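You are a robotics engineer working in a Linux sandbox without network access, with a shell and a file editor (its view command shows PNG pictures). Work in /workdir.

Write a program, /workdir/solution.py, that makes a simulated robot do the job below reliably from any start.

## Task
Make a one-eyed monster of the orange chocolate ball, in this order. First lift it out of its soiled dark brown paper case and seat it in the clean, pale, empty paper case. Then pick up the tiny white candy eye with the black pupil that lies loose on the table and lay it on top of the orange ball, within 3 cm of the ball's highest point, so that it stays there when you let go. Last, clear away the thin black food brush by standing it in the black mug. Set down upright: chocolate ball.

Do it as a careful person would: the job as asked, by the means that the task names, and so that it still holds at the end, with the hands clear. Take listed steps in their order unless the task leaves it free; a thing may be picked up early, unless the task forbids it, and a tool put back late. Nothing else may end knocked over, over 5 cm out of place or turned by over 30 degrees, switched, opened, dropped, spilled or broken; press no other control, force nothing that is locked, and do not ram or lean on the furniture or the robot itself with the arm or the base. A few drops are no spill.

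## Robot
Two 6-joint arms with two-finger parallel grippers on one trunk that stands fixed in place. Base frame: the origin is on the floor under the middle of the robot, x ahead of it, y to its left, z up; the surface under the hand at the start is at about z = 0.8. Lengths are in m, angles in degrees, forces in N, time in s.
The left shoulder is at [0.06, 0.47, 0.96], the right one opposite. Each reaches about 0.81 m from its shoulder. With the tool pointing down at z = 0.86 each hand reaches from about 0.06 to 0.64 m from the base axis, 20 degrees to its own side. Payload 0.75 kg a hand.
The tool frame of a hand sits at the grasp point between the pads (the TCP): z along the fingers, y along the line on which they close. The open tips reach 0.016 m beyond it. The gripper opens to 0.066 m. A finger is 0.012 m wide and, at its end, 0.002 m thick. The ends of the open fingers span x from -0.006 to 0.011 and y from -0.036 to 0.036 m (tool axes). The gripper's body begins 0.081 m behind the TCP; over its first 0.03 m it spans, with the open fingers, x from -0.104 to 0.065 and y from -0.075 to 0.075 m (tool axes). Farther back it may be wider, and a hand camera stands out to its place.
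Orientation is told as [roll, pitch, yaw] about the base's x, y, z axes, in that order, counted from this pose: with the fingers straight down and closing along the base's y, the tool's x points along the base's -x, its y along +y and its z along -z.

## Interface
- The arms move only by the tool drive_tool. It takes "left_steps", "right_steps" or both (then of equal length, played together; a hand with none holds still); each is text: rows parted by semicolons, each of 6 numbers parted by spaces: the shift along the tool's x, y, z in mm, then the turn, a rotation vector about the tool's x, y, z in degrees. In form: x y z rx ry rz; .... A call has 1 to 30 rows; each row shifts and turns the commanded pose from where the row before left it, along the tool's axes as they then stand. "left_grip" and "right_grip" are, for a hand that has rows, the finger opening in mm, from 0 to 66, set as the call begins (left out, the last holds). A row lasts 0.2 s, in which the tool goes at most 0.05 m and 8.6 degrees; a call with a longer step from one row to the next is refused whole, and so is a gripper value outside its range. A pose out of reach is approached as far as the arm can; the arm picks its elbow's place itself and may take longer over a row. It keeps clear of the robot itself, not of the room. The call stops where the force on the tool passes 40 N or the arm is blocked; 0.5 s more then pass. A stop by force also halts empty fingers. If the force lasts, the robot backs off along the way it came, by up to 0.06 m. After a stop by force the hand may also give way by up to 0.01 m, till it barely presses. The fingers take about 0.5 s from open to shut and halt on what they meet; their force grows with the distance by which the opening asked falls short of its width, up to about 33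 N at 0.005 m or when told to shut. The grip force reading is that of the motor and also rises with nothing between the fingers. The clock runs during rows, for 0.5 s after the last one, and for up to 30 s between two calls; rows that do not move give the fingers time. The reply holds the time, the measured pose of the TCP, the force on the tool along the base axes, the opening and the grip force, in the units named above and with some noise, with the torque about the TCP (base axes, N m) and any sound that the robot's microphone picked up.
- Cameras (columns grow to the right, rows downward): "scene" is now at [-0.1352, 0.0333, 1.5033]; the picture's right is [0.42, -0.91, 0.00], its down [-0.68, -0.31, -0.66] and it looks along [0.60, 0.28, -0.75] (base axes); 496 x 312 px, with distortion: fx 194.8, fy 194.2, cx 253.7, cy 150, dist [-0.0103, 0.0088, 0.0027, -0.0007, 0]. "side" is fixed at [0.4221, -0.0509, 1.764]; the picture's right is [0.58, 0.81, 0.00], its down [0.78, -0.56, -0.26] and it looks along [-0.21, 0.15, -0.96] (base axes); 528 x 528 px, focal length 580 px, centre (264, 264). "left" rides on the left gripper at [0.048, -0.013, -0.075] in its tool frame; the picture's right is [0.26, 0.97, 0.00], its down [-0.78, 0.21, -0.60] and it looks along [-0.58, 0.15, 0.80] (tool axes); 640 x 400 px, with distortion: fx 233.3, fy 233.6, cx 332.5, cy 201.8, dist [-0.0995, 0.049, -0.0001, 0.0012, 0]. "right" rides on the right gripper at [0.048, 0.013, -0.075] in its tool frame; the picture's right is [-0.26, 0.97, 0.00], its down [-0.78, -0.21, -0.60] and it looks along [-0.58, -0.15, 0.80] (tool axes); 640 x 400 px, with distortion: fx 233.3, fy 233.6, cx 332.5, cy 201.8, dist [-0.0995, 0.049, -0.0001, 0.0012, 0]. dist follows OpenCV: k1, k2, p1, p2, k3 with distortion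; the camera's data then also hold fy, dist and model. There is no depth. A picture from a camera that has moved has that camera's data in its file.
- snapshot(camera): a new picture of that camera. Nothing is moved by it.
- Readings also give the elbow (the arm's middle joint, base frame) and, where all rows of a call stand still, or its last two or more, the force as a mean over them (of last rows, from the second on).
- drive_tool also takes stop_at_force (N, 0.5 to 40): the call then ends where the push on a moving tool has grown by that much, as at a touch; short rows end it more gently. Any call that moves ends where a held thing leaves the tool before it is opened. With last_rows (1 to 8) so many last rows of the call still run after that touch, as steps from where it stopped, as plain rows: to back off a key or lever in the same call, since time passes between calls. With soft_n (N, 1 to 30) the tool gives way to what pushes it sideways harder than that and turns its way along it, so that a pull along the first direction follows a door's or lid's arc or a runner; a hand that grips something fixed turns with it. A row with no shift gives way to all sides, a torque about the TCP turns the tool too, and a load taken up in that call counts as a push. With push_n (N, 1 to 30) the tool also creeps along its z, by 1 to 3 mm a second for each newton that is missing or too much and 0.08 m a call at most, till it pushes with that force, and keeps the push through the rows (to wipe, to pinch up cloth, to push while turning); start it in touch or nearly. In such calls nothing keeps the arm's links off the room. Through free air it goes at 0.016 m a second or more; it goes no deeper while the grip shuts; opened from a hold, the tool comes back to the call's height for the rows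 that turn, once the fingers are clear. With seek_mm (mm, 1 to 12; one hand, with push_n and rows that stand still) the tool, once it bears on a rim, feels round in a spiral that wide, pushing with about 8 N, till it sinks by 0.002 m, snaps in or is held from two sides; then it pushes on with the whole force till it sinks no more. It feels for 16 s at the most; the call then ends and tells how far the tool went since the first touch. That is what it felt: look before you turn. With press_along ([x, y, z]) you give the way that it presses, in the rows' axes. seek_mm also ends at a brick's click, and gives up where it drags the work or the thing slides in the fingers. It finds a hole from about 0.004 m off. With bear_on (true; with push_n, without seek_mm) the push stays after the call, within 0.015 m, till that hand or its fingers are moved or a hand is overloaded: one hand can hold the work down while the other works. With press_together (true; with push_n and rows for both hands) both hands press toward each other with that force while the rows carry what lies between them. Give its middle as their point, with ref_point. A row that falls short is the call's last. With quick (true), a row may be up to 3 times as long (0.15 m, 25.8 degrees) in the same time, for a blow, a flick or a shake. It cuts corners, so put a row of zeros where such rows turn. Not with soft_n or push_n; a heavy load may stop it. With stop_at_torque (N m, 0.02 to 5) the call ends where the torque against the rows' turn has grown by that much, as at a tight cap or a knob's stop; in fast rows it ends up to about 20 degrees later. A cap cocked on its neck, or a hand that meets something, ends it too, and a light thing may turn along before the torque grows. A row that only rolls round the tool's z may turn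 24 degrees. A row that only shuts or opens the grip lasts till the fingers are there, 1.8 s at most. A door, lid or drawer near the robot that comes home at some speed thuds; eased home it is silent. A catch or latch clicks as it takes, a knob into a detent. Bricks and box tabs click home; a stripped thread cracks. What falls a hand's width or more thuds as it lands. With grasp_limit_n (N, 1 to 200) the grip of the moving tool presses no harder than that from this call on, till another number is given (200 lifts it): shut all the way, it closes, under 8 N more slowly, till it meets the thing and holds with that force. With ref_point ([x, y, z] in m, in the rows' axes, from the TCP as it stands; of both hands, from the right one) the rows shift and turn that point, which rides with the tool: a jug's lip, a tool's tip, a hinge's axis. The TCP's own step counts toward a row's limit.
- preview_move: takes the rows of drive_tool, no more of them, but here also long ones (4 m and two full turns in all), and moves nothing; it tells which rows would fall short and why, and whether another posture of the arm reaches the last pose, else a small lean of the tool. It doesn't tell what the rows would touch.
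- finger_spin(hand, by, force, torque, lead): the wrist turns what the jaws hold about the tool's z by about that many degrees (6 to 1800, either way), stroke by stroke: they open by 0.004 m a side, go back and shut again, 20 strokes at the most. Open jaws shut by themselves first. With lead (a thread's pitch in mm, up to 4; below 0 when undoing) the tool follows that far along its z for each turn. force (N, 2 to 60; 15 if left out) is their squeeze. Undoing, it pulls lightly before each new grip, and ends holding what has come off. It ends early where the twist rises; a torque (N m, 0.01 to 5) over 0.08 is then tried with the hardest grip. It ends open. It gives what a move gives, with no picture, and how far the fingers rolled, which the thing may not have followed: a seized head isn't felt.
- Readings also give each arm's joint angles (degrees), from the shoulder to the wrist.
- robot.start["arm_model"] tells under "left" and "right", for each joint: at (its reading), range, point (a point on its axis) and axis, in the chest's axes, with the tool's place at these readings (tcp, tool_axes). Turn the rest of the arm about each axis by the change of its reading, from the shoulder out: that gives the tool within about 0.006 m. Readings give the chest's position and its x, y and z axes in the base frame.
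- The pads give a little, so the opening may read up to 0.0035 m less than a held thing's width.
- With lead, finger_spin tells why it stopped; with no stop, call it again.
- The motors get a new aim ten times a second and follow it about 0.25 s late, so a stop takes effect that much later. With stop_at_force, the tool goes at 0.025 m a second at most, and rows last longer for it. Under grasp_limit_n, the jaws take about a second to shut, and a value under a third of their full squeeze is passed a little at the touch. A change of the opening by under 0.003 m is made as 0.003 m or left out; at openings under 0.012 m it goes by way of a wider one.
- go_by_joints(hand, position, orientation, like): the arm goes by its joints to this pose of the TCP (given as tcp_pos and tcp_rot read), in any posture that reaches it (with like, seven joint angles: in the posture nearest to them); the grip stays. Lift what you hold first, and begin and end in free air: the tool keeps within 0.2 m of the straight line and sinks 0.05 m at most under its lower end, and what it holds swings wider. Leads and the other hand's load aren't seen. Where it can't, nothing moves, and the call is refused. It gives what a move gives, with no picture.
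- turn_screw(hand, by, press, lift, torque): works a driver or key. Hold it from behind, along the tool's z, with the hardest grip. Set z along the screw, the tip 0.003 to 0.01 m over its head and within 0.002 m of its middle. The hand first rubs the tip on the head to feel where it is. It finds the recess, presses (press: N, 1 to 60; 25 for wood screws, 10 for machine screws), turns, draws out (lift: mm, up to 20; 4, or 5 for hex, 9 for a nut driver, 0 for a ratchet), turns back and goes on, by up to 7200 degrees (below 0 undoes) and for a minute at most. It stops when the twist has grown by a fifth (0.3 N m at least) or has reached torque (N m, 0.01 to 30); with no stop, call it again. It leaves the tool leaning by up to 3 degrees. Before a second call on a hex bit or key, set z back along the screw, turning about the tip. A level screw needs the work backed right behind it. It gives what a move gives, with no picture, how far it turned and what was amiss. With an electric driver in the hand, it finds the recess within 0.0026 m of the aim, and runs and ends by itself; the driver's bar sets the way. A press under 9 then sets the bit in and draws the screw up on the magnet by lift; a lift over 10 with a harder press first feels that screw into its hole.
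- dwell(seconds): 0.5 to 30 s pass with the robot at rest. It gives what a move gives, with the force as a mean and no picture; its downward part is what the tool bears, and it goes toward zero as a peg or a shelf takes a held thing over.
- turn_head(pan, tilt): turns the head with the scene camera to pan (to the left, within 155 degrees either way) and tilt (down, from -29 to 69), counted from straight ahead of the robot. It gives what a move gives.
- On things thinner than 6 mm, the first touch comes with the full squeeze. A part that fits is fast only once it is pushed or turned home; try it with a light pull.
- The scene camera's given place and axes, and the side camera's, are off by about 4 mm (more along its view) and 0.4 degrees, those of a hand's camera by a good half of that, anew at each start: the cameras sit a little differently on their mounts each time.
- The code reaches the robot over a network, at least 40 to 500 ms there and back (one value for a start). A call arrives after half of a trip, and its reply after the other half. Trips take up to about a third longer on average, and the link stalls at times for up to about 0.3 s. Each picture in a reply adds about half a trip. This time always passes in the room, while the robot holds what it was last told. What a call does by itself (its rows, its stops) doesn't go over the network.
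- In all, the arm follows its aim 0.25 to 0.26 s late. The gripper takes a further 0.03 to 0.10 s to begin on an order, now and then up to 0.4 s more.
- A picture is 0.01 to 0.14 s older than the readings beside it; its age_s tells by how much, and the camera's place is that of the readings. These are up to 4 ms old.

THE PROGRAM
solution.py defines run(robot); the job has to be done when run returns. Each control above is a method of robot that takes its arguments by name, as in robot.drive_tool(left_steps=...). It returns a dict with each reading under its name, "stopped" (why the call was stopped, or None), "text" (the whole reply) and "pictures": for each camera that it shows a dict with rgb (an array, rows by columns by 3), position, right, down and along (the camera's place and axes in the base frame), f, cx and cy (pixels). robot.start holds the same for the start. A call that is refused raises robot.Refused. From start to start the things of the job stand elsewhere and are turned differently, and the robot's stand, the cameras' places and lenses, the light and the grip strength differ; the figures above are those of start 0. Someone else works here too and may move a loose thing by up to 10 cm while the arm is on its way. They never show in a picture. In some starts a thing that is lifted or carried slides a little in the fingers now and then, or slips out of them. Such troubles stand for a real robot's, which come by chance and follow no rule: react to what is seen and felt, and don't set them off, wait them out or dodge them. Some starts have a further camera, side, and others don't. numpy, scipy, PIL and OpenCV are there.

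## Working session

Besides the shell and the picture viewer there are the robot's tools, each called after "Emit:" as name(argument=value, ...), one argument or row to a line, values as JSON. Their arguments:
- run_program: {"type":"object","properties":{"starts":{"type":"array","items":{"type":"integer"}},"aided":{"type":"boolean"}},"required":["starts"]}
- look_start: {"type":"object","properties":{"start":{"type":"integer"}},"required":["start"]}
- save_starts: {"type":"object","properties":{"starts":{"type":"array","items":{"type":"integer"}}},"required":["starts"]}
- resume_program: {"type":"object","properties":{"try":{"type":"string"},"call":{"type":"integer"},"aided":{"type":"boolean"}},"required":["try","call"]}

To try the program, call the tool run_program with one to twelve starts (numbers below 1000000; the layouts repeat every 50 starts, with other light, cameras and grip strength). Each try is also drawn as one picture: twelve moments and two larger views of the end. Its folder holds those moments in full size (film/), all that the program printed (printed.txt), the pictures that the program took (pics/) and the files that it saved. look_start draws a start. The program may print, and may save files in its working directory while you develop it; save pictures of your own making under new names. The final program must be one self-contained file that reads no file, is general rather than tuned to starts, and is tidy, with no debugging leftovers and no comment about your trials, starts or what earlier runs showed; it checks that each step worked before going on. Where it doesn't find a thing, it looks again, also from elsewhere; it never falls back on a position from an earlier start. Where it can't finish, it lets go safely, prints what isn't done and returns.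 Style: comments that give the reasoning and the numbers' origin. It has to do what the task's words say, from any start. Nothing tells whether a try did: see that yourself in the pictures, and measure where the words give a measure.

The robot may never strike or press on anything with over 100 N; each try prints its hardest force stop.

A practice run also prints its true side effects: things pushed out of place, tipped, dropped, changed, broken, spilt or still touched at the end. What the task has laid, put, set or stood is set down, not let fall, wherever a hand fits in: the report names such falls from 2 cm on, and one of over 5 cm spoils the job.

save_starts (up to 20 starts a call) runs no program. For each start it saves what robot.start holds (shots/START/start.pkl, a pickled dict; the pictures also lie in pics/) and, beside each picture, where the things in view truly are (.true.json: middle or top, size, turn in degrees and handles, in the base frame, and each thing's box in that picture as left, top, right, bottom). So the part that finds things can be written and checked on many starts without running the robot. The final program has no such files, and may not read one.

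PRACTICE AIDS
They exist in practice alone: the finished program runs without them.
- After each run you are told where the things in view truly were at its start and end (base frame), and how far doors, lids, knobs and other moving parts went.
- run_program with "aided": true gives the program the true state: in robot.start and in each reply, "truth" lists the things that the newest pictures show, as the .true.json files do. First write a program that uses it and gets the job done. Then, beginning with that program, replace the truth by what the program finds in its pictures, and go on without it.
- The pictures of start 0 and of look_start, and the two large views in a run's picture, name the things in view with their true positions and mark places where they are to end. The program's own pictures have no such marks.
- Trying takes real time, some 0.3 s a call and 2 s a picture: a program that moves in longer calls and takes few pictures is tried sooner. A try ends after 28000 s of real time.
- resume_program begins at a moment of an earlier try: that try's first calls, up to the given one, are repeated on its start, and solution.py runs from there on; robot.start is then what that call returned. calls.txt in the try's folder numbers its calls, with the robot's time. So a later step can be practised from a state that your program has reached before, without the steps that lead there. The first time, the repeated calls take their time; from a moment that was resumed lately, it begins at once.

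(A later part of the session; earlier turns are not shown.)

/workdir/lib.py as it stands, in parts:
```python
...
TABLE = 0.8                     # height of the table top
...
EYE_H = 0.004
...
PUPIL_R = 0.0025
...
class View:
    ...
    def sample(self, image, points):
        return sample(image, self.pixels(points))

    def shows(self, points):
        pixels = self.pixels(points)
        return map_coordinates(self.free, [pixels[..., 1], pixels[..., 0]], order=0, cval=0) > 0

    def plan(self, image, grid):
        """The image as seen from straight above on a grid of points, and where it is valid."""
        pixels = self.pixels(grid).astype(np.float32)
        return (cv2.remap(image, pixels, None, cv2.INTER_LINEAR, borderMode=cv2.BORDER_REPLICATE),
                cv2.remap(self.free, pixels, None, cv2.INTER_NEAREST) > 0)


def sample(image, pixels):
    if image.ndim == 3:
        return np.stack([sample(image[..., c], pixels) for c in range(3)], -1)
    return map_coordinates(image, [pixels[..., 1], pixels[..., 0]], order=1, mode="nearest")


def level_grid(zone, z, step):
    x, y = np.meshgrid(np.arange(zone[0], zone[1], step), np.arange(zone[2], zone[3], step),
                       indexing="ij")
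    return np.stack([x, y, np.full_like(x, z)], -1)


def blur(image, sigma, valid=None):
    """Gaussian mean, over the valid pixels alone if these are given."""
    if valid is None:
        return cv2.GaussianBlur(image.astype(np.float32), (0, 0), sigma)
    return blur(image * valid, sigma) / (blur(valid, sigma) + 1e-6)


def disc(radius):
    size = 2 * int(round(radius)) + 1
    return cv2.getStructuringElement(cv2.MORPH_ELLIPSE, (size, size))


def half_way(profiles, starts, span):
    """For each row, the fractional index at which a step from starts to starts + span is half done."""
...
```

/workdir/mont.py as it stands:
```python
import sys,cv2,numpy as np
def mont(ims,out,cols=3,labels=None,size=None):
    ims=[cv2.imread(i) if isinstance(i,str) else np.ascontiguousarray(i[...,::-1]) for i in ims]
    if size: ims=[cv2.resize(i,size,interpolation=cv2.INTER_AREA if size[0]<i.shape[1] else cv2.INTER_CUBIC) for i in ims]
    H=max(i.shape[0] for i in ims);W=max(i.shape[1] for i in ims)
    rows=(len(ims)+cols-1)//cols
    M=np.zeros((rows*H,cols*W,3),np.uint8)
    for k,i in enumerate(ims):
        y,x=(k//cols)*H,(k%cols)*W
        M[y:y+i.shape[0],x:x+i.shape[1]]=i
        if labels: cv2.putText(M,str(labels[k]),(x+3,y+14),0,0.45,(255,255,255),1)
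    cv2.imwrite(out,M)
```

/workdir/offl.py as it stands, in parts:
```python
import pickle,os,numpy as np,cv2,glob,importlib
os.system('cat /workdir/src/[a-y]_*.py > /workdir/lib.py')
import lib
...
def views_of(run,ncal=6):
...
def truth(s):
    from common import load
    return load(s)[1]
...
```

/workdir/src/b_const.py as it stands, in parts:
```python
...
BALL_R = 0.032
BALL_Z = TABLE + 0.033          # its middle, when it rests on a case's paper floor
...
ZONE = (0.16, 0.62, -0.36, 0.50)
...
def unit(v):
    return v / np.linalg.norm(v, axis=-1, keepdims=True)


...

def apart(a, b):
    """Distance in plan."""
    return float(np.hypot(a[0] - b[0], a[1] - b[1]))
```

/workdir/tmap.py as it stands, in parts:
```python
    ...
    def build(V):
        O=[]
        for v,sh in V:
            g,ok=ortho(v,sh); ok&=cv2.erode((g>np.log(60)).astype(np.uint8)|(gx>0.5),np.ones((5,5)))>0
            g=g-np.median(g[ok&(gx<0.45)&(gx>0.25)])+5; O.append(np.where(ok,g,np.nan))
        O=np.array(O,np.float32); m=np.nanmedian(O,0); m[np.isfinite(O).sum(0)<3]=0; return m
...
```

View /workdir/pics/a.png

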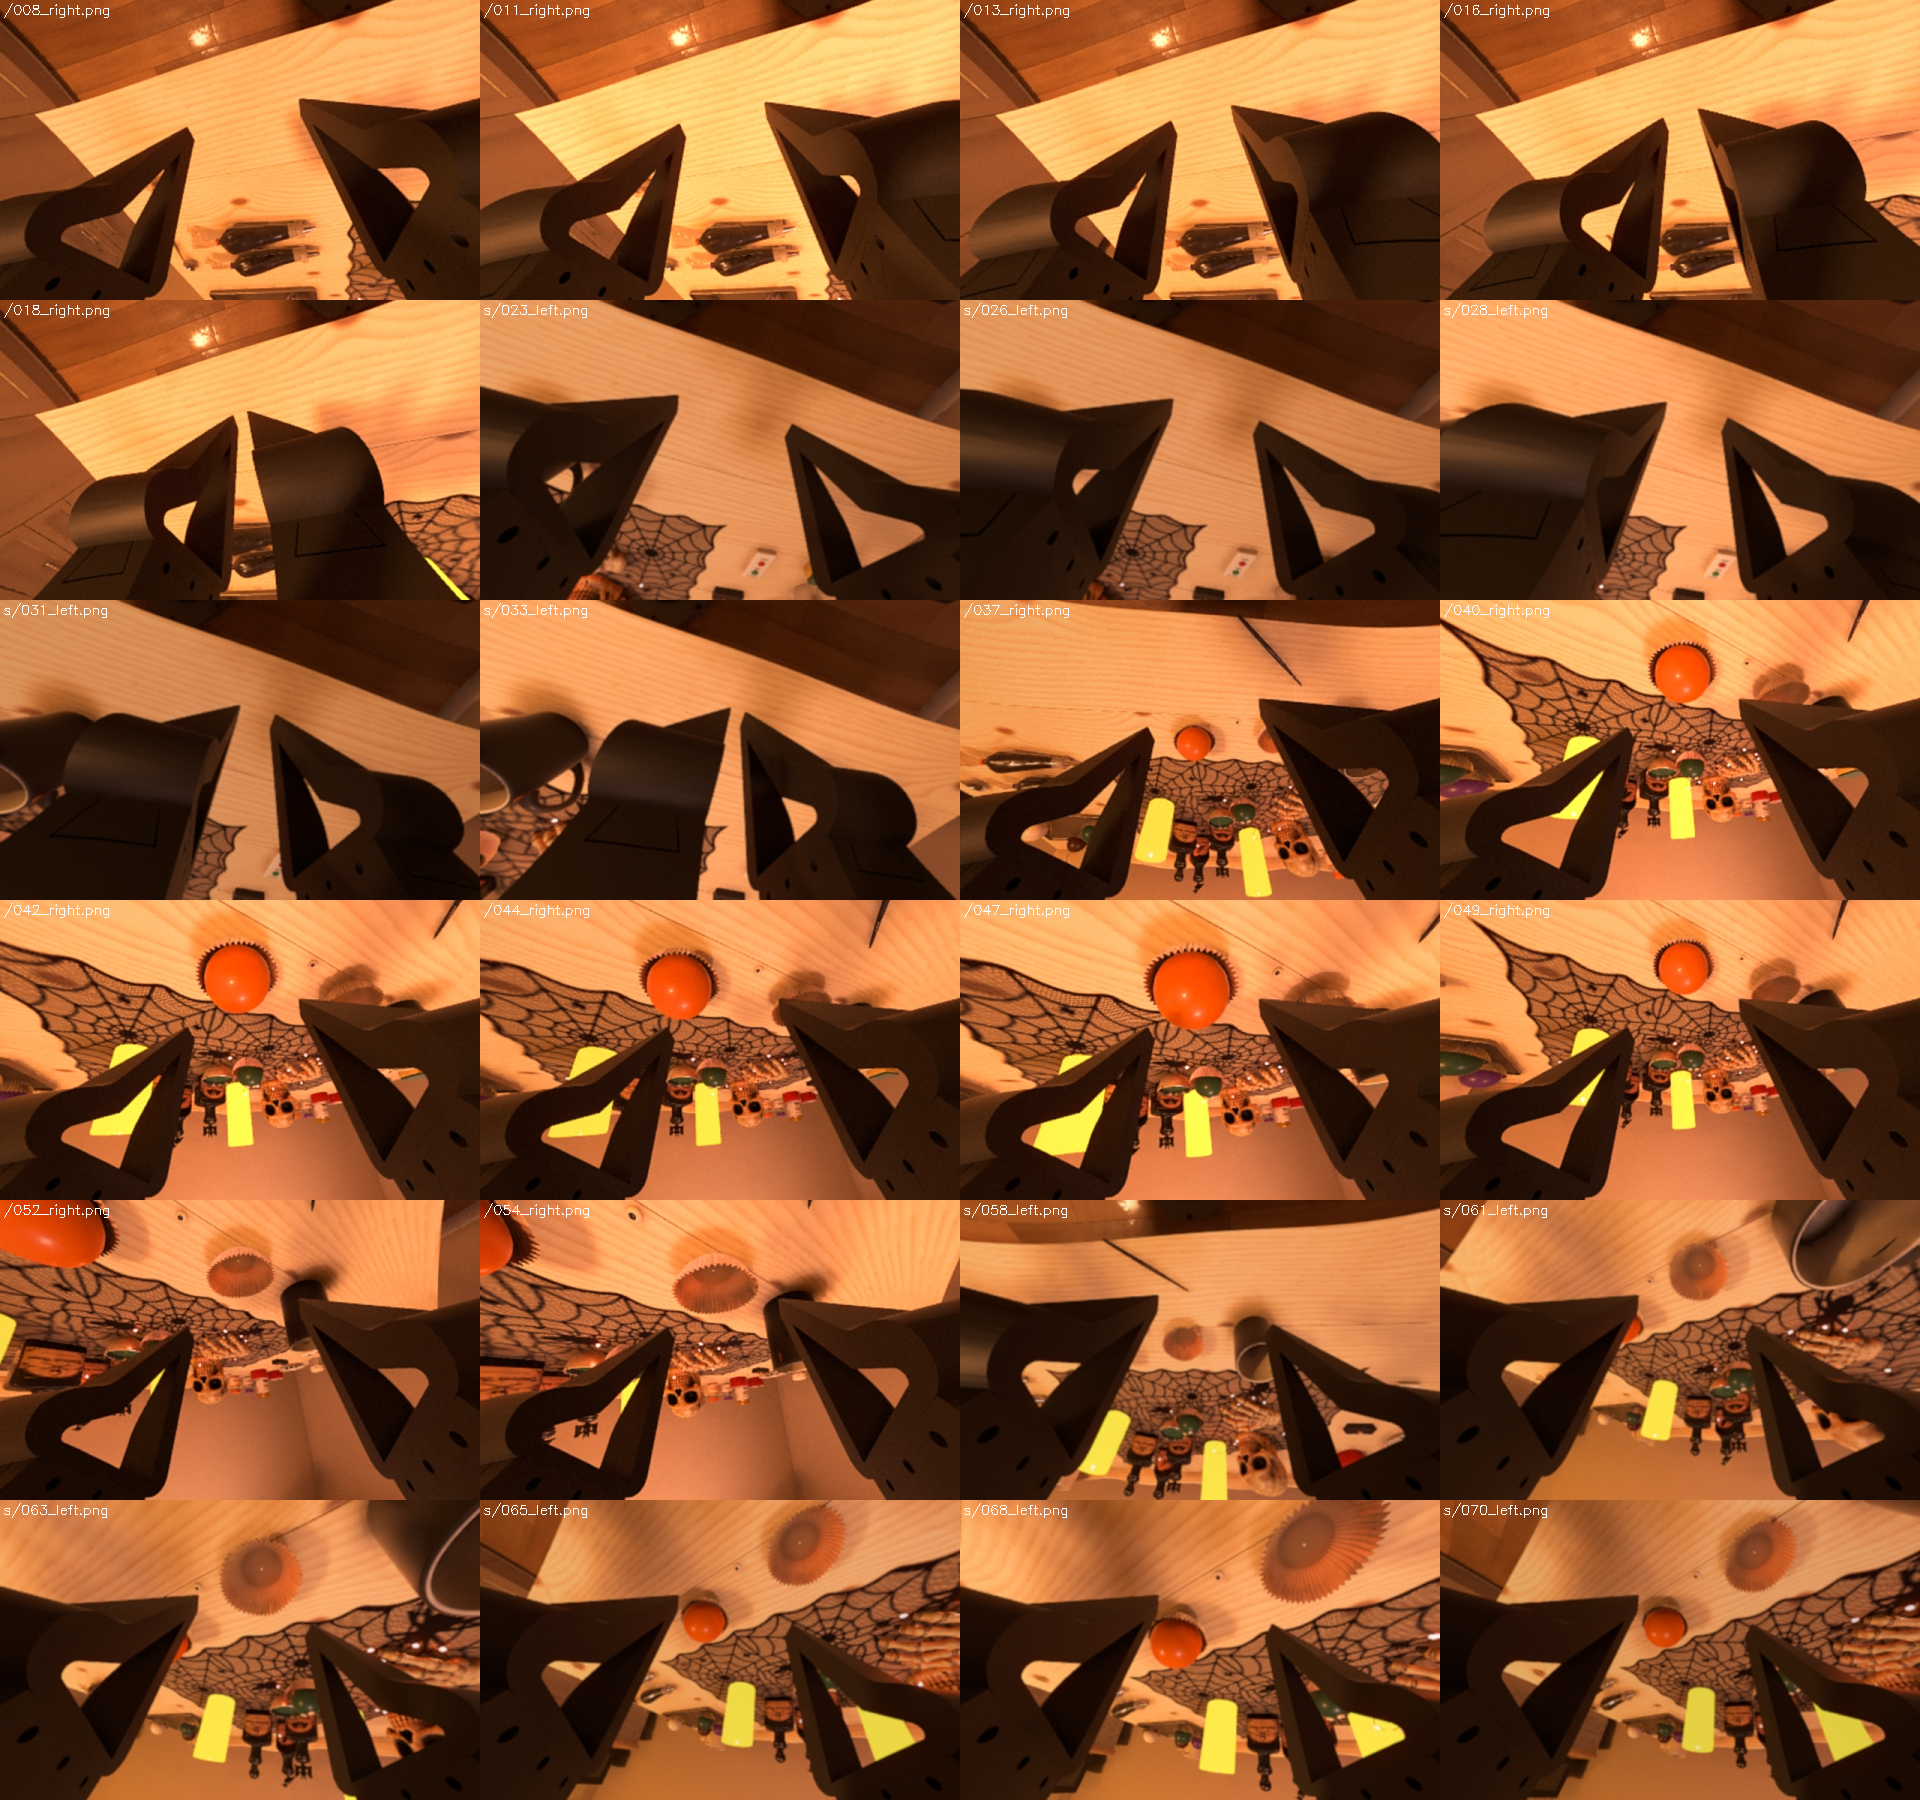

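```bash
cd /workdir && cat > src/f1_ball.py <<'E'
# ---------------------------------------------------------------- finding the ball

def orange(rgb):
    """The ball's colour: the wood has over half as much green as red, and twice this much blue."""
    red, green, blue = np.moveaxis(rgb, -1, 0)
    return (green < 0.47 * red) & (blue < 0.16 * red) & (red > 70)


def fit_ball(view, way):
    """Fit a sphere to the outline near where way (from the camera) puts it.

    Returns the corrected way and the share of the whole outline that was seen and fits.
    """
    around = np.linspace(0, 2 * np.pi, 120, endpoint=False)
    for slack in (0.3, 0.12, 0.05):
        axis, size = unit(way), np.arcsin(min(BALL_R / np.linalg.norm(way), 0.7))
        first = unit(np.cross(axis, view.axes[:, 1]))
        out = np.outer(np.cos(around), first) + np.outer(np.sin(around), np.cross(axis, first))
        reach = slack * size * view.f + 5       # px; an edge is up to 5 px wide
        angles = size + np.arange(-reach, reach, 0.25) / view.f
        points = view.place + np.cos(angles)[:, None] * axis + np.sin(angles)[:, None] * out[:, None]
        profiles = view.sample(view.rgb, points)
        redness = profiles @ [1.0, -1.0, -1.0]
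        drop = (redness[:, :-20] - redness[:, 20:]) * orange(profiles[:, :-20])
        starts = drop.argmax(1)
        edges = angles[0] + 0.25 * half_way(profiles, starts, 20) / view.f
        rays = np.cos(edges)[:, None] * axis + np.sin(edges)[:, None] * out
        rays = rays[(drop.max(1) > 25) & view.shows(view.place + rays)]
        if len(rays) < 20:
            return way, 0.0

        def misses(way):
            size = np.arcsin(min(BALL_R / np.linalg.norm(way), 0.7))
            return (np.arccos(np.clip(rays @ unit(way), -1, 1)) - size) * view.f

        way = least_squares(misses, way, loss="cauchy", f_scale=0.5, x_scale=0.001).x
    return way, np.sum(np.abs(misses(way)) < 0.8) / len(around)


def find_ball(view):
    """The ball's middle, with its distance judged by its size; None if it isn't in the picture."""
    mask = (orange(blur(view.rgb, 0.7)) * view.free).astype(np.uint8)
    mask = cv2.morphologyEx(mask, cv2.MORPH_CLOSE, disc(2))
    count, labels, stats, _ = cv2.connectedComponentsWithStats(mask)
    best, best_share = None, 0.4
    for label in 1 + np.argsort(-stats[1:, cv2.CC_STAT_AREA])[:4]:
        if stats[label, cv2.CC_STAT_AREA] < 100:
            break
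        rays = view.rays(np.argwhere(labels == label)[:, ::-1])
        axis = unit(rays.mean(0))
        # A disc's radius is the root of twice its mean squared distance from the middle.
        size = np.sqrt(2 * np.mean(np.arccos(np.clip(rays @ axis, -1, 1)) ** 2))
        way, share = fit_ball(view, axis * BALL_R / np.sin(size))
        middle = view.place + way
        # The distance is good to a tenth, and the ball is either on the table or in a hand.
        slack = 0.1 * np.linalg.norm(way)
        plausible = BALL_Z - slack < middle[2] < BALL_Z + slack or np.linalg.norm(way) < 0.125
        if share > best_share and plausible and in_zone(middle):
            best, best_share = middle, share
    return best


E
python - <<'E'
s=open('/workdir/src/b_const.py').read()
s=s.replace('''def apart(a, b):''','''def in_zone(points):
    x, y = points[..., 0], points[..., 1]
    return (ZONE[0] < x) & (x < ZONE[1]) & (ZONE[2] < y) & (y < ZONE[3])


def apart(a, b):''')
open('/workdir/src/b_const.py','w').write(s)
E
cat > t7.py <<'E'
from offl import *
import time
for s in [1,3,8,26]:
    V,arms,start=views_of(f'006_start{s}')
    T=np.array(truth(s)['chocolate bomb']['centre'])
    for i,v in enumerate(V):
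        t=time.time(); b=find_ball(v); t=time.time()-t
        if b is not None:
            w=b-v.place; lv=v.place+w*(BALL_Z-v.place[2])/w[2]
            print(s,i,v.cam,'d=%.3f'%np.linalg.norm(w),(b-T)*1000,(lv-T)[:2]*1000,'%.2f'%fit_ball(v,w)[1],'%.2fs'%t)
        elif v.shows(T[None])[0]: print(s,i,v.cam,'MISS')
E
python t7.py
```

```text
Traceback (most recent call last):
  File "/workdir/t7.py", line 7, in <module>
    t=time.time(); b=find_ball(v); t=time.time()-t
                     ^^^^^^^^^
NameError: name 'find_ball' is not defined
```

```bash
cd /workdir && sed -i 's#src/\[a-y\]_\*.py#src/[a-y]_*.py src/[a-y][0-9]_*.py#' offl.py && cat > build.sh <<'E'
#!/bin/bash
# usage: build.sh [extra dev files]
cd /workdir
cat $(ls src/[a-y]_*.py src/[a-y][0-9]_*.py | LC_ALL=C sort) > lib.py
[ "$1" = lib ] || cat lib.py "$@" > solution.py
E
chmod +x build.sh && sed -i "s#^os.system.*#os.system('/workdir/build.sh lib')#" offl.py && python t7.py
```

```text
1 0 scene d=0.870 [-18.79  12.71  33.95] [13.06  8.2 ] 0.64 0.04s
1 8 right d=0.324 [ 5.96  1.19 -0.27] [5.77 1.26] 0.72 0.06s
1 9 right d=0.259 [ 6.07  1.35 -0.53] [5.79 1.32] 0.62 0.06s
1 10 right d=0.236 [2.79 1.22 2.7 ] [4.51 0.98] 0.53 0.07s
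1 11 right d=0.283 [5.77 1.47 1.17] [6.96 1.72] 0.61 0.05s
1 12 right MISS
1 13 right d=0.211 [ 8.56  3.68 -5.15] [6.3  2.37] 0.46 0.06s
1 14 right d=0.154 [5.02 1.47 0.98] [5.64 1.83] 0.77 0.06s
1 15 right d=0.133 [5.15 1.78 1.03] [5.97 2.25] 0.79 0.05s
1 16 right d=0.133 [5.25 1.71 1.16] [6.17 2.23] 0.78 0.08s
1 17 right d=0.137 [5.44 1.92 1.46] [6.56 2.58] 0.78 0.08s
1 23 left d=0.258 [ 6.01 -0.74 -0.44] [ 5.81 -0.47] 0.89 0.05s
1 24 left d=0.211 [ 5.76 -0.36 -0.31] [ 5.56 -0.1 ] 0.67 0.06s
1 25 left d=0.197 [ 6.97 -1.22  0.21] [ 7.13 -1.44] 0.68 0.04s
1 26 left d=0.197 [ 7.05 -1.24 -0.61] [ 6.56 -0.59] 0.64 0.06s
1 27 left d=0.198 [ 6.69 -0.94  0.18] [ 6.82 -1.12] 0.68 0.06s
3 0 scene d=0.836 [-19.36  15.28  34.83] [10.57 10.78] 0.64 0.04s
3 8 right d=0.296 [ 2.46  3.73 -0.72] [2.1  3.88] 0.59 0.06s
3 9 right d=0.236 [1.95 3.93 0.78] [2.17 4.01] 0.59 0.06s
3 11 right d=0.251 [1.72 3.88 1.36] [2.75 4.27] 0.77 0.03s
3 13 right MISS
3 14 right d=0.148 [1.82 4.45 0.35] [2.03 4.61] 0.72 0.06s
3 15 right d=0.129 [1.68 4.52 0.51] [2.03 4.8 ] 0.70 0.06s
3 16 right d=0.129 [1.88 4.61 0.89] [2.51 5.1 ] 0.74 0.07s
3 17 right d=0.133 [1.98 4.45 0.71] [2.45 4.85] 0.68 0.07s
3 18 left d=0.297 [2.65 2.52 1.16] [3.16 1.31] 0.49 0.07s
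3 23 left d=0.293 [1.53 4.1  3.52] [5.18 3.37] 0.88 0.04s
3 24 left d=0.255 [2.64 3.72 2.77] [6.81 2.92] 0.46 0.03s
3 25 left MISS
3 26 left MISS
3 27 left MISS
8 0 scene d=0.818 [-42.97  17.85  45.83] [-4.63  8.32] 0.73 0.05s
8 8 right d=0.310 [-1.12  1.31  0.35] [-0.95  1.17] 0.80 0.05s
8 9 right d=0.239 [-1.24  1.45  2.39] [-0.53  1.14] 0.76 0.06s
8 11 right d=0.242 [-0.89  0.89  0.47] [-0.54  0.89] 0.88 0.06s
8 12 right d=0.271 [-1.36  0.99  0.36] [-1.35  1.24] 0.59 0.05s
8 13 right d=0.203 [-0.38  0.89  0.1 ] [-0.34  0.92] 0.42 0.05s
8 14 right d=0.149 [-0.69  1.05  0.52] [-0.4   1.27] 0.68 0.06s
8 15 right d=0.130 [-0.52  0.83  0.41] [-0.22  1.03] 0.81 0.07s
8 16 right d=0.129 [-0.39  0.95  0.54] [0.  1.2] 0.81 0.06s
8 17 right d=0.133 [-0.3   1.13  0.68] [0.18 1.46] 0.80 0.06s
8 18 left d=0.274 [-2.1   3.12  3.19] [-0.74  0.2 ] 0.66 0.06s
8 19 left d=0.246 [ 3.22 -4.12 -1.24] [ 2.43 -2.49] 0.52 0.06s
8 20 left d=0.245 [  9.79 -14.69  -4.72] [ 5.94 -6.91] 0.42 0.06s
8 21 left d=0.231 [ 2.1  -1.73  1.27] [ 3.09 -3.79] 0.44 0.06s
8 22 left d=0.245 [  8.26 -12.65  -3.87] [ 5.23 -6.47] 0.42 0.07s
26 0 scene MISS
26 4 left d=0.322 [ 2.58 -8.47 -1.15] [ 1.89 -7.25] 0.46 0.05s
26 8 right d=0.319 [ 4.31 -5.62 -3.48] [ 2.09 -5.54] 0.67 0.05s
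26 9 right d=0.267 [ 2.26 -4.27 -0.89] [ 1.85 -4.56] 0.62 0.06s
26 10 right d=0.239 [ 1.05 -5.7   0.05] [ 1.08 -5.69] 0.75 0.06s
26 11 right MISS
26 12 right d=0.355 [ 1.59 -2.07 -2.92] [ 0.91 -5.21] 0.73 0.05s
26 13 right d=0.198 [-0.45 -5.9   1.46] [ 0.05 -5.54] 0.41 0.07s
26 14 right d=0.149 [ 0.69 -4.71  0.95] [ 1.19 -4.38] 0.59 0.08s
26 15 right d=0.126 [-0.08 -5.11  2.02] [ 1.24 -4.19] 0.73 0.08s
26 16 right d=0.126 [-0.13 -4.91  1.91] [ 1.14 -4.1 ] 0.78 0.08s
26 17 right d=0.129 [-0.09 -4.89  1.96] [ 1.16 -4.03] 0.77 0.08s
26 23 left d=0.239 [ 2.39 -7.57 -0.64] [ 2.25 -7.2 ] 0.78 0.07s
26 24 left d=0.193 [ 1.76 -7.   -0.98] [ 1.48 -6.18] 0.56 0.07s
26 25 left d=0.175 [ 1.88 -7.57 -1.01] [ 1.52 -6.55] 0.42 0.08s
26 26 left d=0.178 [ 1.72 -7.43 -0.78] [ 1.45 -6.63] 0.42 0.08s
26 27 left d=0.176 [ 1.56 -7.57 -1.05] [ 1.19 -6.53] 0.42 0.07s
```

```bash
cd /workdir && cat > t8.py <<'E'
from offl import *
OFF={1:(5.8,0.5),3:(2.2,4),8:(-1,1),26:(1.5,-6)}
ims=[];L=[]
for s in [1,3,8,26]:
    V,arms,start=views_of(f'006_start{s}')
    T=np.array(truth(s)['candy eye']['centre']); T[:2]+=np.array(OFF[s])/1000
    n=0
    for i,v in enumerate(V[1:],1):
        g=level_grid((T[0]-.02,T[0]+.02,T[1]-.02,T[1]+.02),0.804,0.00025)
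        p,ok=v.plan(v.rgb,g)
        if ok[80,80] and i not in (15,16,26,27,20,21):
            ims.append(np.clip(p,0,255).astype(np.uint8)[:160,:160]); w=T-v.place
            L.append('%d/%d %.2f %d'%(s,i,np.linalg.norm(w),np.degrees(np.arccos(-w[2]/np.linalg.norm(w)))))
mont(ims,'pics/a.png',9,labels=L)
E
python t8.py
```

```text
(no output)
```

View /workdir/pics/a.png

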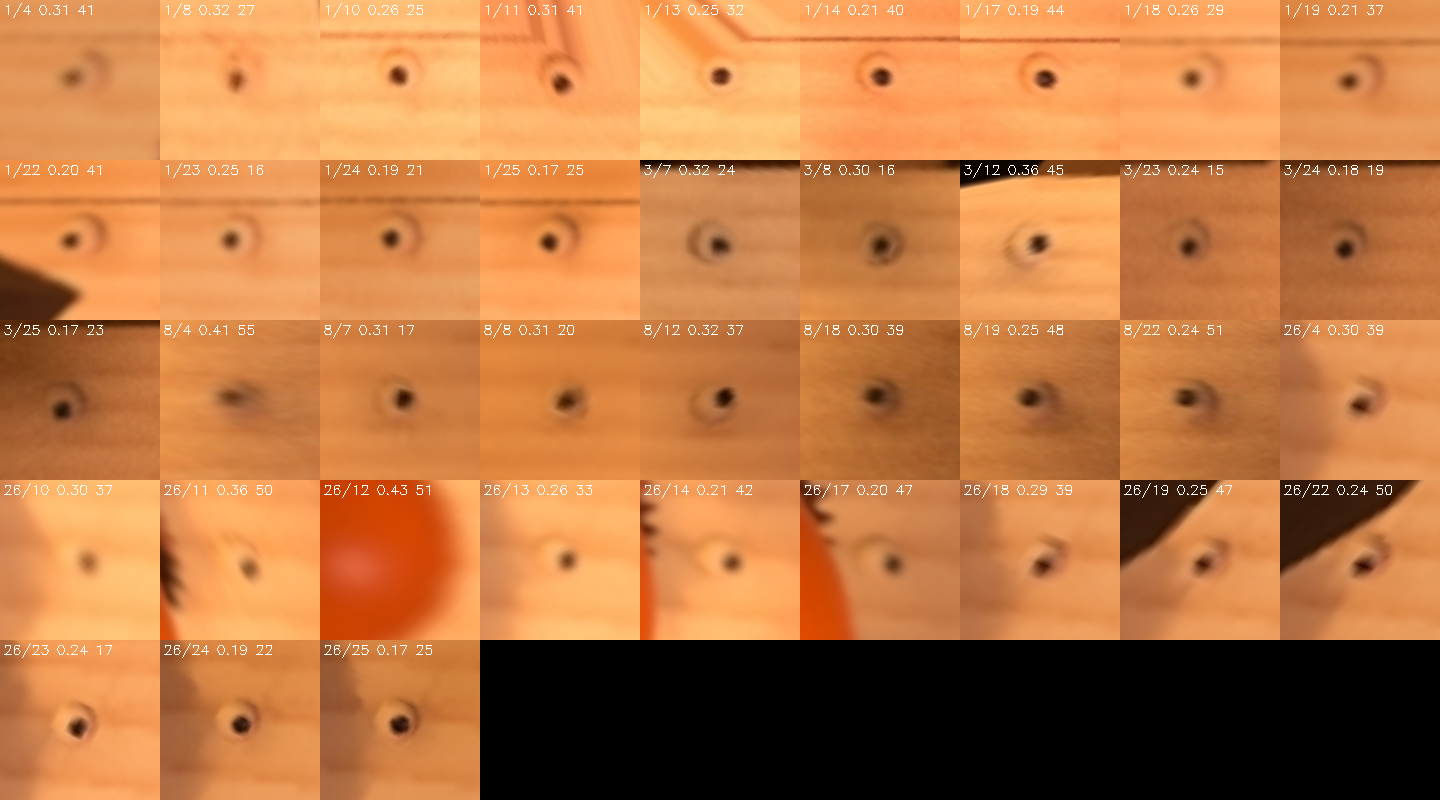

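```bash
cd /workdir && cat > src/f2_eye.py <<'E'
# ---------------------------------------------------------------- finding the eye

def around(point, reach):
    return (point[0] - reach, point[0] + reach, point[1] - reach, point[1] + reach)


def ring(radius):
    """A kernel that holds just the rim of a disc."""
    return disc(radius) - np.pad(disc(radius - 1), 1)


def find_pupils(view, zone=ZONE, z=TABLE + EYE_H):
    """Small dark dots at height z as (contrast, place), the clearest first.

    In this light the white of the eye looks just like the wood, so only the pupil stands out.
    Its contrast is taken against the darkest spot on a ring round it: lines, corners and the
    wood's knots all reach that ring, and so count for little.
    """
    step = 0.0005
    grid = level_grid(zone, z, step)
    plan, valid = view.plan(np.log(view.grey), grid)
    plan = blur(plan, 0.0007 / step)
    valid &= np.linalg.norm(grid - view.place, axis=-1) < view.f * PUPIL_R / 1.4     # 3 px across
    darkest = cv2.erode(plan * valid, ring(0.0045 / step), borderValue=0)
    contrast = (darkest - plan) * valid
    dots = []
    for r, c in np.argwhere((contrast > 0.12) & (contrast == cv2.dilate(contrast, disc(10)))):
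        window = np.s_[max(r - 7, 0):r + 8, max(c - 7, 0):c + 8]
        weight = np.maximum(np.exp(darkest[r, c]) + np.exp(plan[r, c]) - 2 * np.exp(plan[window]), 0)
        dots.append((contrast[r, c], np.tensordot(weight, grid[window], 2) / weight.sum()))
    return sorted(dots, key=lambda dot: -dot[0])


E
cat > t8.py <<'E'
from offl import *
import time
OFF={1:(5.8,0.5),3:(2.2,4),8:(-1,1),26:(1.5,-6)}
ims=[];L=[]
for s in [1,3,8,26]:
    V,arms,start=views_of(f'006_start{s}')
    T=np.array(truth(s)['candy eye']['centre']); T[:2]+=np.array(OFF[s])/1000
    for i,v in enumerate(V[1:],1):
        if i in (15,16,26,27,20,21): continue
        t=time.time(); D=find_pupils(v); t=time.time()-t
        hit=[d for d in D if apart(d[1],T)<0.006]; oth=[d for d in D if apart(d[1],T)>=0.006]
        print(s,i,'%.2f'%t,[('%.2f'%c,(p-T)[:2]*1000) for c,p in hit],'|',len(oth),['%.2f'%c for c,p in oth[:3]])
        for c,p in oth[:2]:
          if c>0.2:
            g=level_grid(around(p,0.02),0.804,0.00033)
            ims.append(np.clip(v.plan(v.rgb,g)[0],0,255).astype(np.uint8)[:120,:120]); L.append('%d/%d %.2f'%(s,i,c))
mont(ims[:96],'pics/a.png',12,labels=L)
E
python t8.py | grep -v "\[\] | 0" | cut -c1-110
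```

```text
1 1 0.35 [] | 11 ['0.69', '0.57', '0.49']
1 2 0.19 [] | 13 ['0.58', '0.44', '0.33']
1 3 0.19 [] | 23 ['0.54', '0.48', '0.44']
1 4 0.18 [('0.32', array([-0.61, -1.89]))] | 31 ['0.50', '0.48', '0.46']
1 5 0.18 [] | 17 ['0.35', '0.33', '0.29']
1 6 0.18 [] | 36 ['0.67', '0.67', '0.62']
1 7 0.18 [] | 12 ['0.81', '0.52', '0.45']
1 8 0.18 [('0.46', array([-0.01, -0.94]))] | 15 ['0.81', '0.56', '0.51']
1 9 0.18 [] | 19 ['0.66', '0.58', '0.55']
1 10 0.19 [('0.91', array([-1.14, -0.53]))] | 49 ['0.78', '0.74', '0.64']
1 11 0.19 [('0.85', array([0.88, 0.24]))] | 16 ['0.53', '0.39', '0.39']
1 12 0.21 [] | 27 ['0.70', '0.68', '0.65']
1 13 0.16 [('0.94', array([-1.07,  0.19]))] | 40 ['0.71', '0.70', '0.68']
1 14 0.16 [('1.01', array([-0.87,  0.38]))] | 42 ['0.68', '0.62', '0.59']
1 17 0.15 [('0.99', array([-0.43,  1.42]))] | 40 ['0.81', '0.62', '0.61']
1 18 0.15 [('0.61', array([-0.38, -2.14]))] | 26 ['0.65', '0.63', '0.55']
1 19 0.15 [('0.68', array([ 0.31, -2.82]))] | 23 ['0.63', '0.57', '0.52']
1 22 0.14 [('0.52', array([ 0.13, -2.41]))] | 22 ['0.59', '0.50', '0.48']
1 23 0.15 [('0.66', array([-0.06, -2.39]))] | 34 ['0.62', '0.61', '0.61']
1 24 0.16 [('0.91', array([-0.39, -2.39]))] | 32 ['0.63', '0.60', '0.57']
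1 25 0.18 [('0.96', array([ 0.54, -2.83]))] | 26 ['0.64', '0.53', '0.51']
3 1 0.19 [] | 24 ['0.51', '0.45', '0.45']
3 2 0.15 [] | 30 ['0.60', '0.52', '0.44']
3 3 0.14 [] | 55 ['0.62', '0.58', '0.54']
3 4 0.15 [] | 69 ['0.74', '0.73', '0.63']
3 5 0.15 [] | 42 ['0.58', '0.55', '0.51']
3 6 0.15 [] | 66 ['0.89', '0.85', '0.74']
3 7 0.15 [('0.90', array([ 1.28, -0.2 ]))] | 27 ['0.79', '0.70', '0.66']
3 8 0.15 [('0.79', array([1.28, 0.19]))] | 40 ['0.62', '0.62', '0.60']
3 9 0.15 [] | 58 ['0.87', '0.79', '0.77']
3 10 0.16 [] | 84 ['0.81', '0.77', '0.76']
3 11 0.15 [] | 61 ['0.72', '0.71', '0.60']
3 12 0.15 [('1.07', array([ 0.87, -0.4 ]))] | 64 ['0.89', '0.87', '0.82']
3 13 0.15 [] | 80 ['0.81', '0.81', '0.79']
3 14 0.16 [] | 91 ['0.76', '0.70', '0.70']
3 17 0.15 [] | 76 ['1.15', '0.68', '0.67']
3 18 0.15 [] | 68 ['0.78', '0.76', '0.75']
3 19 0.15 [] | 49 ['0.64', '0.63', '0.62']
3 22 0.15 [] | 43 ['0.63', '0.59', '0.59']
3 23 0.16 [('0.80', array([ 1.72, -2.84]))] | 9 ['0.53', '0.53', '0.50']
3 24 0.16 [('0.94', array([ 2.3 , -3.84]))] | 9 ['0.51', '0.51', '0.47']
3 25 0.17 [('0.94', array([ 2.59, -4.54]))] | 5 ['0.48', '0.47', '0.26']
8 1 0.16 [] | 22 ['0.63', '0.49', '0.49']
8 2 0.16 [] | 29 ['0.51', '0.47', '0.43']
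8 3 0.15 [] | 66 ['0.66', '0.63', '0.60']
8 4 0.16 [('0.30', array([-0.72, -1.79]))] | 75 ['0.80', '0.79', '0.77']
8 5 0.15 [] | 50 ['0.67', '0.55', '0.54']
8 6 0.14 [] | 64 ['0.85', '0.84', '0.83']
8 7 0.14 [('1.11', array([-0.4,  0.9]))] | 32 ['0.81', '0.74', '0.74']
8 8 0.21 [('0.75', array([0.2 , 1.69]))] | 41 ['0.90', '0.75', '0.75']
8 9 0.15 [] | 60 ['0.89', '0.87', '0.86']
8 10 0.14 [] | 95 ['0.93', '0.91', '0.90']
8 11 0.13 [] | 76 ['0.92', '0.83', '0.81']
8 12 0.15 [('1.26', array([-0.76,  1.11]))] | 94 ['0.91', '0.89', '0.89']
8 13 0.17 [] | 113 ['0.90', '0.90', '0.88']
8 14 0.17 [] | 105 ['0.83', '0.82', '0.78']
8 17 0.17 [] | 92 ['0.80', '0.75', '0.74']
8 18 0.17 [('0.65', array([-1.16, -1.  ]))] | 76 ['0.90', '0.80', '0.73']
8 19 0.17 [('0.70', array([-0.47, -2.35]))] | 68 ['0.81', '0.78', '0.72']
8 22 0.17 [('0.63', array([-0.45, -3.16]))] | 60 ['0.77', '0.75', '0.74']
26 1 0.19 [] | 16 ['0.59', '0.50', '0.41']
26 2 0.26 [] | 29 ['0.83', '0.77', '0.68']
26 3 0.17 [] | 41 ['0.76', '0.74', '0.69']
26 4 0.18 [('0.79', array([ 1.44, -0.06]))] | 49 ['0.93', '0.88', '0.85']
26 5 0.15 [] | 32 ['0.73', '0.69', '0.57']
26 6 0.22 [] | 58 ['0.84', '0.76', '0.73']
26 7 0.25 [] | 9 ['0.92', '0.71', '0.43']
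26 8 0.25 [] | 18 ['0.84', '0.74', '0.39']
26 9 0.21 [] | 18 ['0.49', '0.45', '0.44']
26 10 0.18 [('0.33', array([0.48, 1.95]))] | 35 ['0.61', '0.55', '0.54']
26 11 0.18 [('0.41', array([2.1 , 2.25]))] | 7 ['0.27', '0.26', '0.25']
26 12 0.18 [] | 14 ['0.47', '0.45', '0.44']
26 13 0.18 [('0.57', array([0.05, 1.82]))] | 31 ['0.73', '0.68', '0.65']
26 14 0.17 [('0.55', array([0.63, 2.97]))] | 34 ['0.66', '0.64', '0.58']
26 17 0.18 [('0.53', array([0.95, 3.3 ]))] | 28 ['0.66', '0.62', '0.53']
26 18 0.20 [('0.77', array([1.36, 0.79]))] | 53 ['1.07', '0.85', '0.84']
26 19 0.18 [('0.78', array([1.01, 0.72]))] | 47 ['0.73', '0.73', '0.73']
26 22 0.18 [('0.85', array([1.42, 0.82]))] | 41 ['0.74', '0.67', '0.67']
26 23 0.19 [('1.08', array([ 2.02, -0.68]))] | 74 ['0.99', '0.83', '0.82']
26 24 0.20 [('1.13', array([1.28, 0.14]))] | 76 ['0.90', '0.74', '0.73']
26 25 0.19 [('1.14', array([ 1.29, -0.13]))] | 65 ['0.74', '0.73', '0.72']
```

View /workdir/pics/a.png

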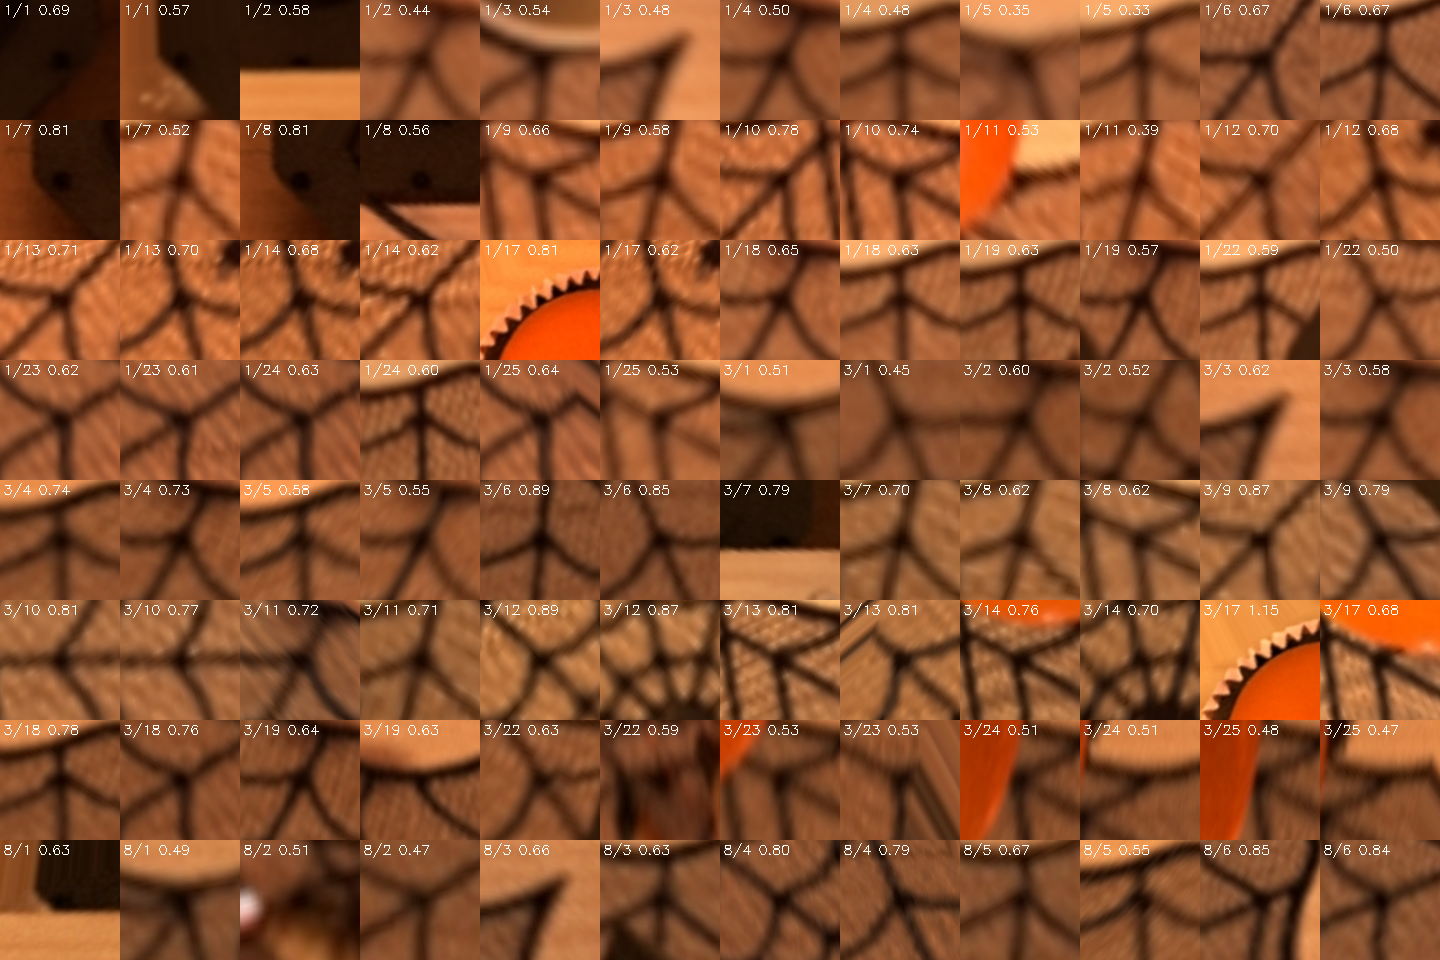

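```bash
cd /workdir && cat > src/f2_eye.py <<'E'
# ---------------------------------------------------------------- finding the eye

def around(point, reach):
    return (point[0] - reach, point[0] + reach, point[1] - reach, point[1] + reach)


def ring(radius):
    """A kernel that holds just the rim of a disc."""
    return disc(radius) - np.pad(disc(radius - 1), 1)


def find_pupils(view, zone=ZONE, z=TABLE + EYE_H):
    """Small dark dots at height z as (clearness, place), the clearest first.

    In this light the white of the eye looks just like the wood, so only the pupil stands out.
    A dot is clear if it is much darker than the darkest spot on a ring round it, and that spot
    little darker than the ring's mean: lines, crossings of the lace and knots all fail at this.
    """
    step = 0.0005
    grid = level_grid(zone, z, step)
    plan, valid = view.plan(view.grey, grid)
    plan = blur(plan, 0.0006 / step) * valid
    kernel = ring(0.0042 / step)
    darkest = cv2.erode(plan, kernel, borderValue=0)
    mean = cv2.filter2D(plan, -1, kernel / kernel.sum()) + 1
    clearness = (2 * darkest - plan - mean) / mean
    # A pupil has to be 3 px across, and on something light: shadows take away up to a half.
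    clearness *= valid & (np.linalg.norm(grid - view.place, axis=-1) < view.f * PUPIL_R / 1.4)
    clearness *= mean > 0.3 * np.percentile(view.grey[view.free > 0], 75)
    dots = []
    for r, c in np.argwhere((clearness > 0.05) & (clearness == cv2.dilate(clearness, disc(10)))):
        window = np.s_[r - 7:r + 8, c - 7:c + 8]
        weight = np.maximum(darkest[r, c] + plan[r, c] - 2 * plan[window], 0) * disc(7)
        dots.append((clearness[r, c], np.tensordot(weight, grid[window], 2) / weight.sum()))
    return sorted(dots, key=lambda dot: -dot[0])


E
sed -i 's/if c>0.2:/if c>0.05:/' t8.py; python t8.py | grep -v "\[\] | 0" | sed 's/array//; s/[()]//g' | cut -c1-70 | paste - - 
```

```text
1 1 0.37 [] | 1 ['0.06']	1 2 0.22 [] | 4 ['0.17', '0.13', '0.08']
1 3 0.22 [] | 7 ['0.11', '0.10', '0.09']	1 4 0.21 ['0.23', [-0.6, -1.9]] | 7 ['0.15', '0.14', '0.14']
1 5 0.21 [] | 2 ['0.09', '0.07']	1 6 0.21 [] | 5 ['0.17', '0.14', '0.14']
1 7 0.21 [] | 2 ['0.10', '0.05']	1 8 0.21 ['0.28', [ 0.  , -0.94]] | 3 ['0.20', '0.10', '0.09']
1 9 0.22 [] | 6 ['0.21', '0.16', '0.15']	1 10 0.20 ['0.55', [-1.15, -0.53]] | 12 ['0.20', '0.16', '0.15']
1 11 0.27 ['0.52', [0.87, 0.24]] | 2 ['0.10', '0.07']	1 12 0.21 [] | 6 ['0.24', '0.17', '0.16']
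1 13 0.21 ['0.59', [-1.06,  0.17]] | 8 ['0.25', '0.22', '0.20']	1 14 0.20 ['0.57', [-0.85,  0.38]] | 6 ['0.17', '0.17', '0.15']
1 17 0.21 ['0.55', [-0.4,  1.4]] | 0 []	1 18 0.20 ['0.42', [-0.39, -2.14]] | 9 ['0.24', '0.21', '0.16']
1 19 0.20 ['0.44', [ 0.31, -2.83]] | 6 ['0.15', '0.13', '0.11']	1 22 0.22 ['0.43', [ 0.12, -2.41]] | 5 ['0.14', '0.09', '0.09']
1 23 0.21 ['0.42', [-0.06, -2.38]] | 14 ['0.13', '0.13', '0.13']	1 24 0.23 ['0.57', [-0.39, -2.39]] | 4 ['0.16', '0.14', '0.07']
1 25 0.21 ['0.56', [ 0.54, -2.82]] | 3 ['0.14', '0.10', '0.07']	3 1 0.27 [] | 5 ['0.13', '0.12', '0.12']
3 2 0.29 [] | 11 ['0.24', '0.22', '0.18']	3 3 0.30 [] | 12 ['0.19', '0.18', '0.17']
3 4 0.29 [] | 20 ['0.23', '0.22', '0.20']	3 5 0.29 [] | 7 ['0.13', '0.09', '0.08']
3 6 0.29 [] | 15 ['0.29', '0.24', '0.22']	3 7 0.27 ['0.53', [ 1.28, -0.18]] | 5 ['0.13', '0.12', '0.11']
3 8 0.22 ['0.38', [1.29, 0.2 ]] | 17 ['0.18', '0.18', '0.18']	3 9 0.21 [] | 15 ['0.26', '0.23', '0.22']
3 10 0.24 [] | 22 ['0.24', '0.19', '0.18']	3 11 0.21 [] | 12 ['0.15', '0.13', '0.12']
3 12 0.25 ['0.56', [ 0.87, -0.4 ]] | 15 ['0.23', '0.22', '0.21']	3 13 0.20 [] | 23 ['0.21', '0.19', '0.17']
3 14 0.20 [] | 14 ['0.16', '0.14', '0.12']	3 17 0.21 [] | 6 ['0.12', '0.10', '0.09']
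3 18 0.21 [] | 18 ['0.19', '0.18', '0.16']	3 19 0.20 [] | 8 ['0.14', '0.11', '0.08']
3 22 0.20 [] | 10 ['0.18', '0.14', '0.12']	3 23 0.20 ['0.43', [ 1.72, -2.83]] | 0 []
3 24 0.20 ['0.52', [ 2.3 , -3.83]] | 1 ['0.06']	3 25 0.20 ['0.51', [ 2.58, -4.53]] | 0 []
8 1 0.22 [] | 4 ['0.21', '0.18', '0.18']	8 2 0.20 [] | 5 ['0.16', '0.10', '0.10']
8 3 0.19 [] | 15 ['0.20', '0.20', '0.16']	8 4 0.20 ['0.11', [-0.72, -1.77]] | 22 ['0.23', '0.20', '0.13']
8 5 0.20 [] | 12 ['0.19', '0.12', '0.09']	8 6 0.20 [] | 11 ['0.22', '0.17', '0.16']
8 7 0.20 ['0.55', [-0.4 ,  0.91]] | 1 ['0.11']	8 8 0.21 ['0.36', [0.21, 1.68]] | 13 ['0.23', '0.18', '0.18']
8 9 0.21 [] | 12 ['0.23', '0.22', '0.20']	8 10 0.20 [] | 19 ['0.24', '0.22', '0.16']
8 11 0.20 [] | 8 ['0.19', '0.19', '0.13']	8 12 0.20 ['0.57', [-0.74,  1.1 ]] | 8 ['0.22', '0.16', '0.16']
8 13 0.20 [] | 25 ['0.26', '0.26', '0.25']	8 14 0.19 [] | 12 ['0.23', '0.15', '0.13']
8 17 0.19 [] | 6 ['0.10', '0.10', '0.09']	8 18 0.20 ['0.21', [-1.16, -0.97]] | 18 ['0.25', '0.20', '0.14']
8 19 0.20 ['0.19', [-0.49, -2.34]] | 10 ['0.20', '0.12', '0.12']	8 22 0.20 ['0.19', [-0.48, -3.15]] | 5 ['0.19', '0.19', '0.15']
26 1 0.21 [] | 1 ['0.06']	26 2 0.20 [] | 6 ['0.18', '0.18', '0.14']
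26 3 0.20 [] | 10 ['0.16', '0.15', '0.15']	26 4 0.20 ['0.33', [1.41, 0.01]] | 11 ['0.25', '0.19', '0.18']
26 5 0.20 [] | 5 ['0.08', '0.08', '0.07']	26 6 0.20 [] | 6 ['0.21', '0.19', '0.08']
26 7 0.19 [] | 1 ['0.06']	26 8 0.19 [] | 5 ['0.14', '0.12', '0.09']
26 9 0.19 [] | 9 ['0.15', '0.14', '0.14']	26 10 0.19 ['0.22', [0.48, 1.94]] | 11 ['0.18', '0.15', '0.12']
26 11 0.19 ['0.27', [2.1 , 2.25]] | 1 ['0.06']	26 12 0.19 [] | 5 ['0.18', '0.14', '0.12']
26 13 0.16 ['0.35', [0.06, 1.8 ]] | 10 ['0.15', '0.15', '0.15']	26 14 0.17 ['0.32', [0.63, 2.96]] | 6 ['0.12', '0.11', '0.10']
26 17 0.20 ['0.32', [0.95, 3.3 ]] | 5 ['0.10', '0.10', '0.07']	26 18 0.27 ['0.32', [1.39, 0.78]] | 12 ['0.25', '0.22', '0.22']
26 19 0.19 ['0.33', [1.02, 0.74]] | 8 ['0.19', '0.13', '0.12']	26 22 0.19 ['0.35', [1.42, 0.84]] | 3 ['0.18', '0.12', '0.09']
26 23 0.20 ['0.43', [ 1.99, -0.67]] | 8 ['0.25', '0.18', '0.15']	26 24 0.19 ['0.39', [1.25, 0.18]] | 3 ['0.19', '0.06', '0.05']
26 25 0.19 ['0.32', [ 1.27, -0.1 ]] | 0 []	
```

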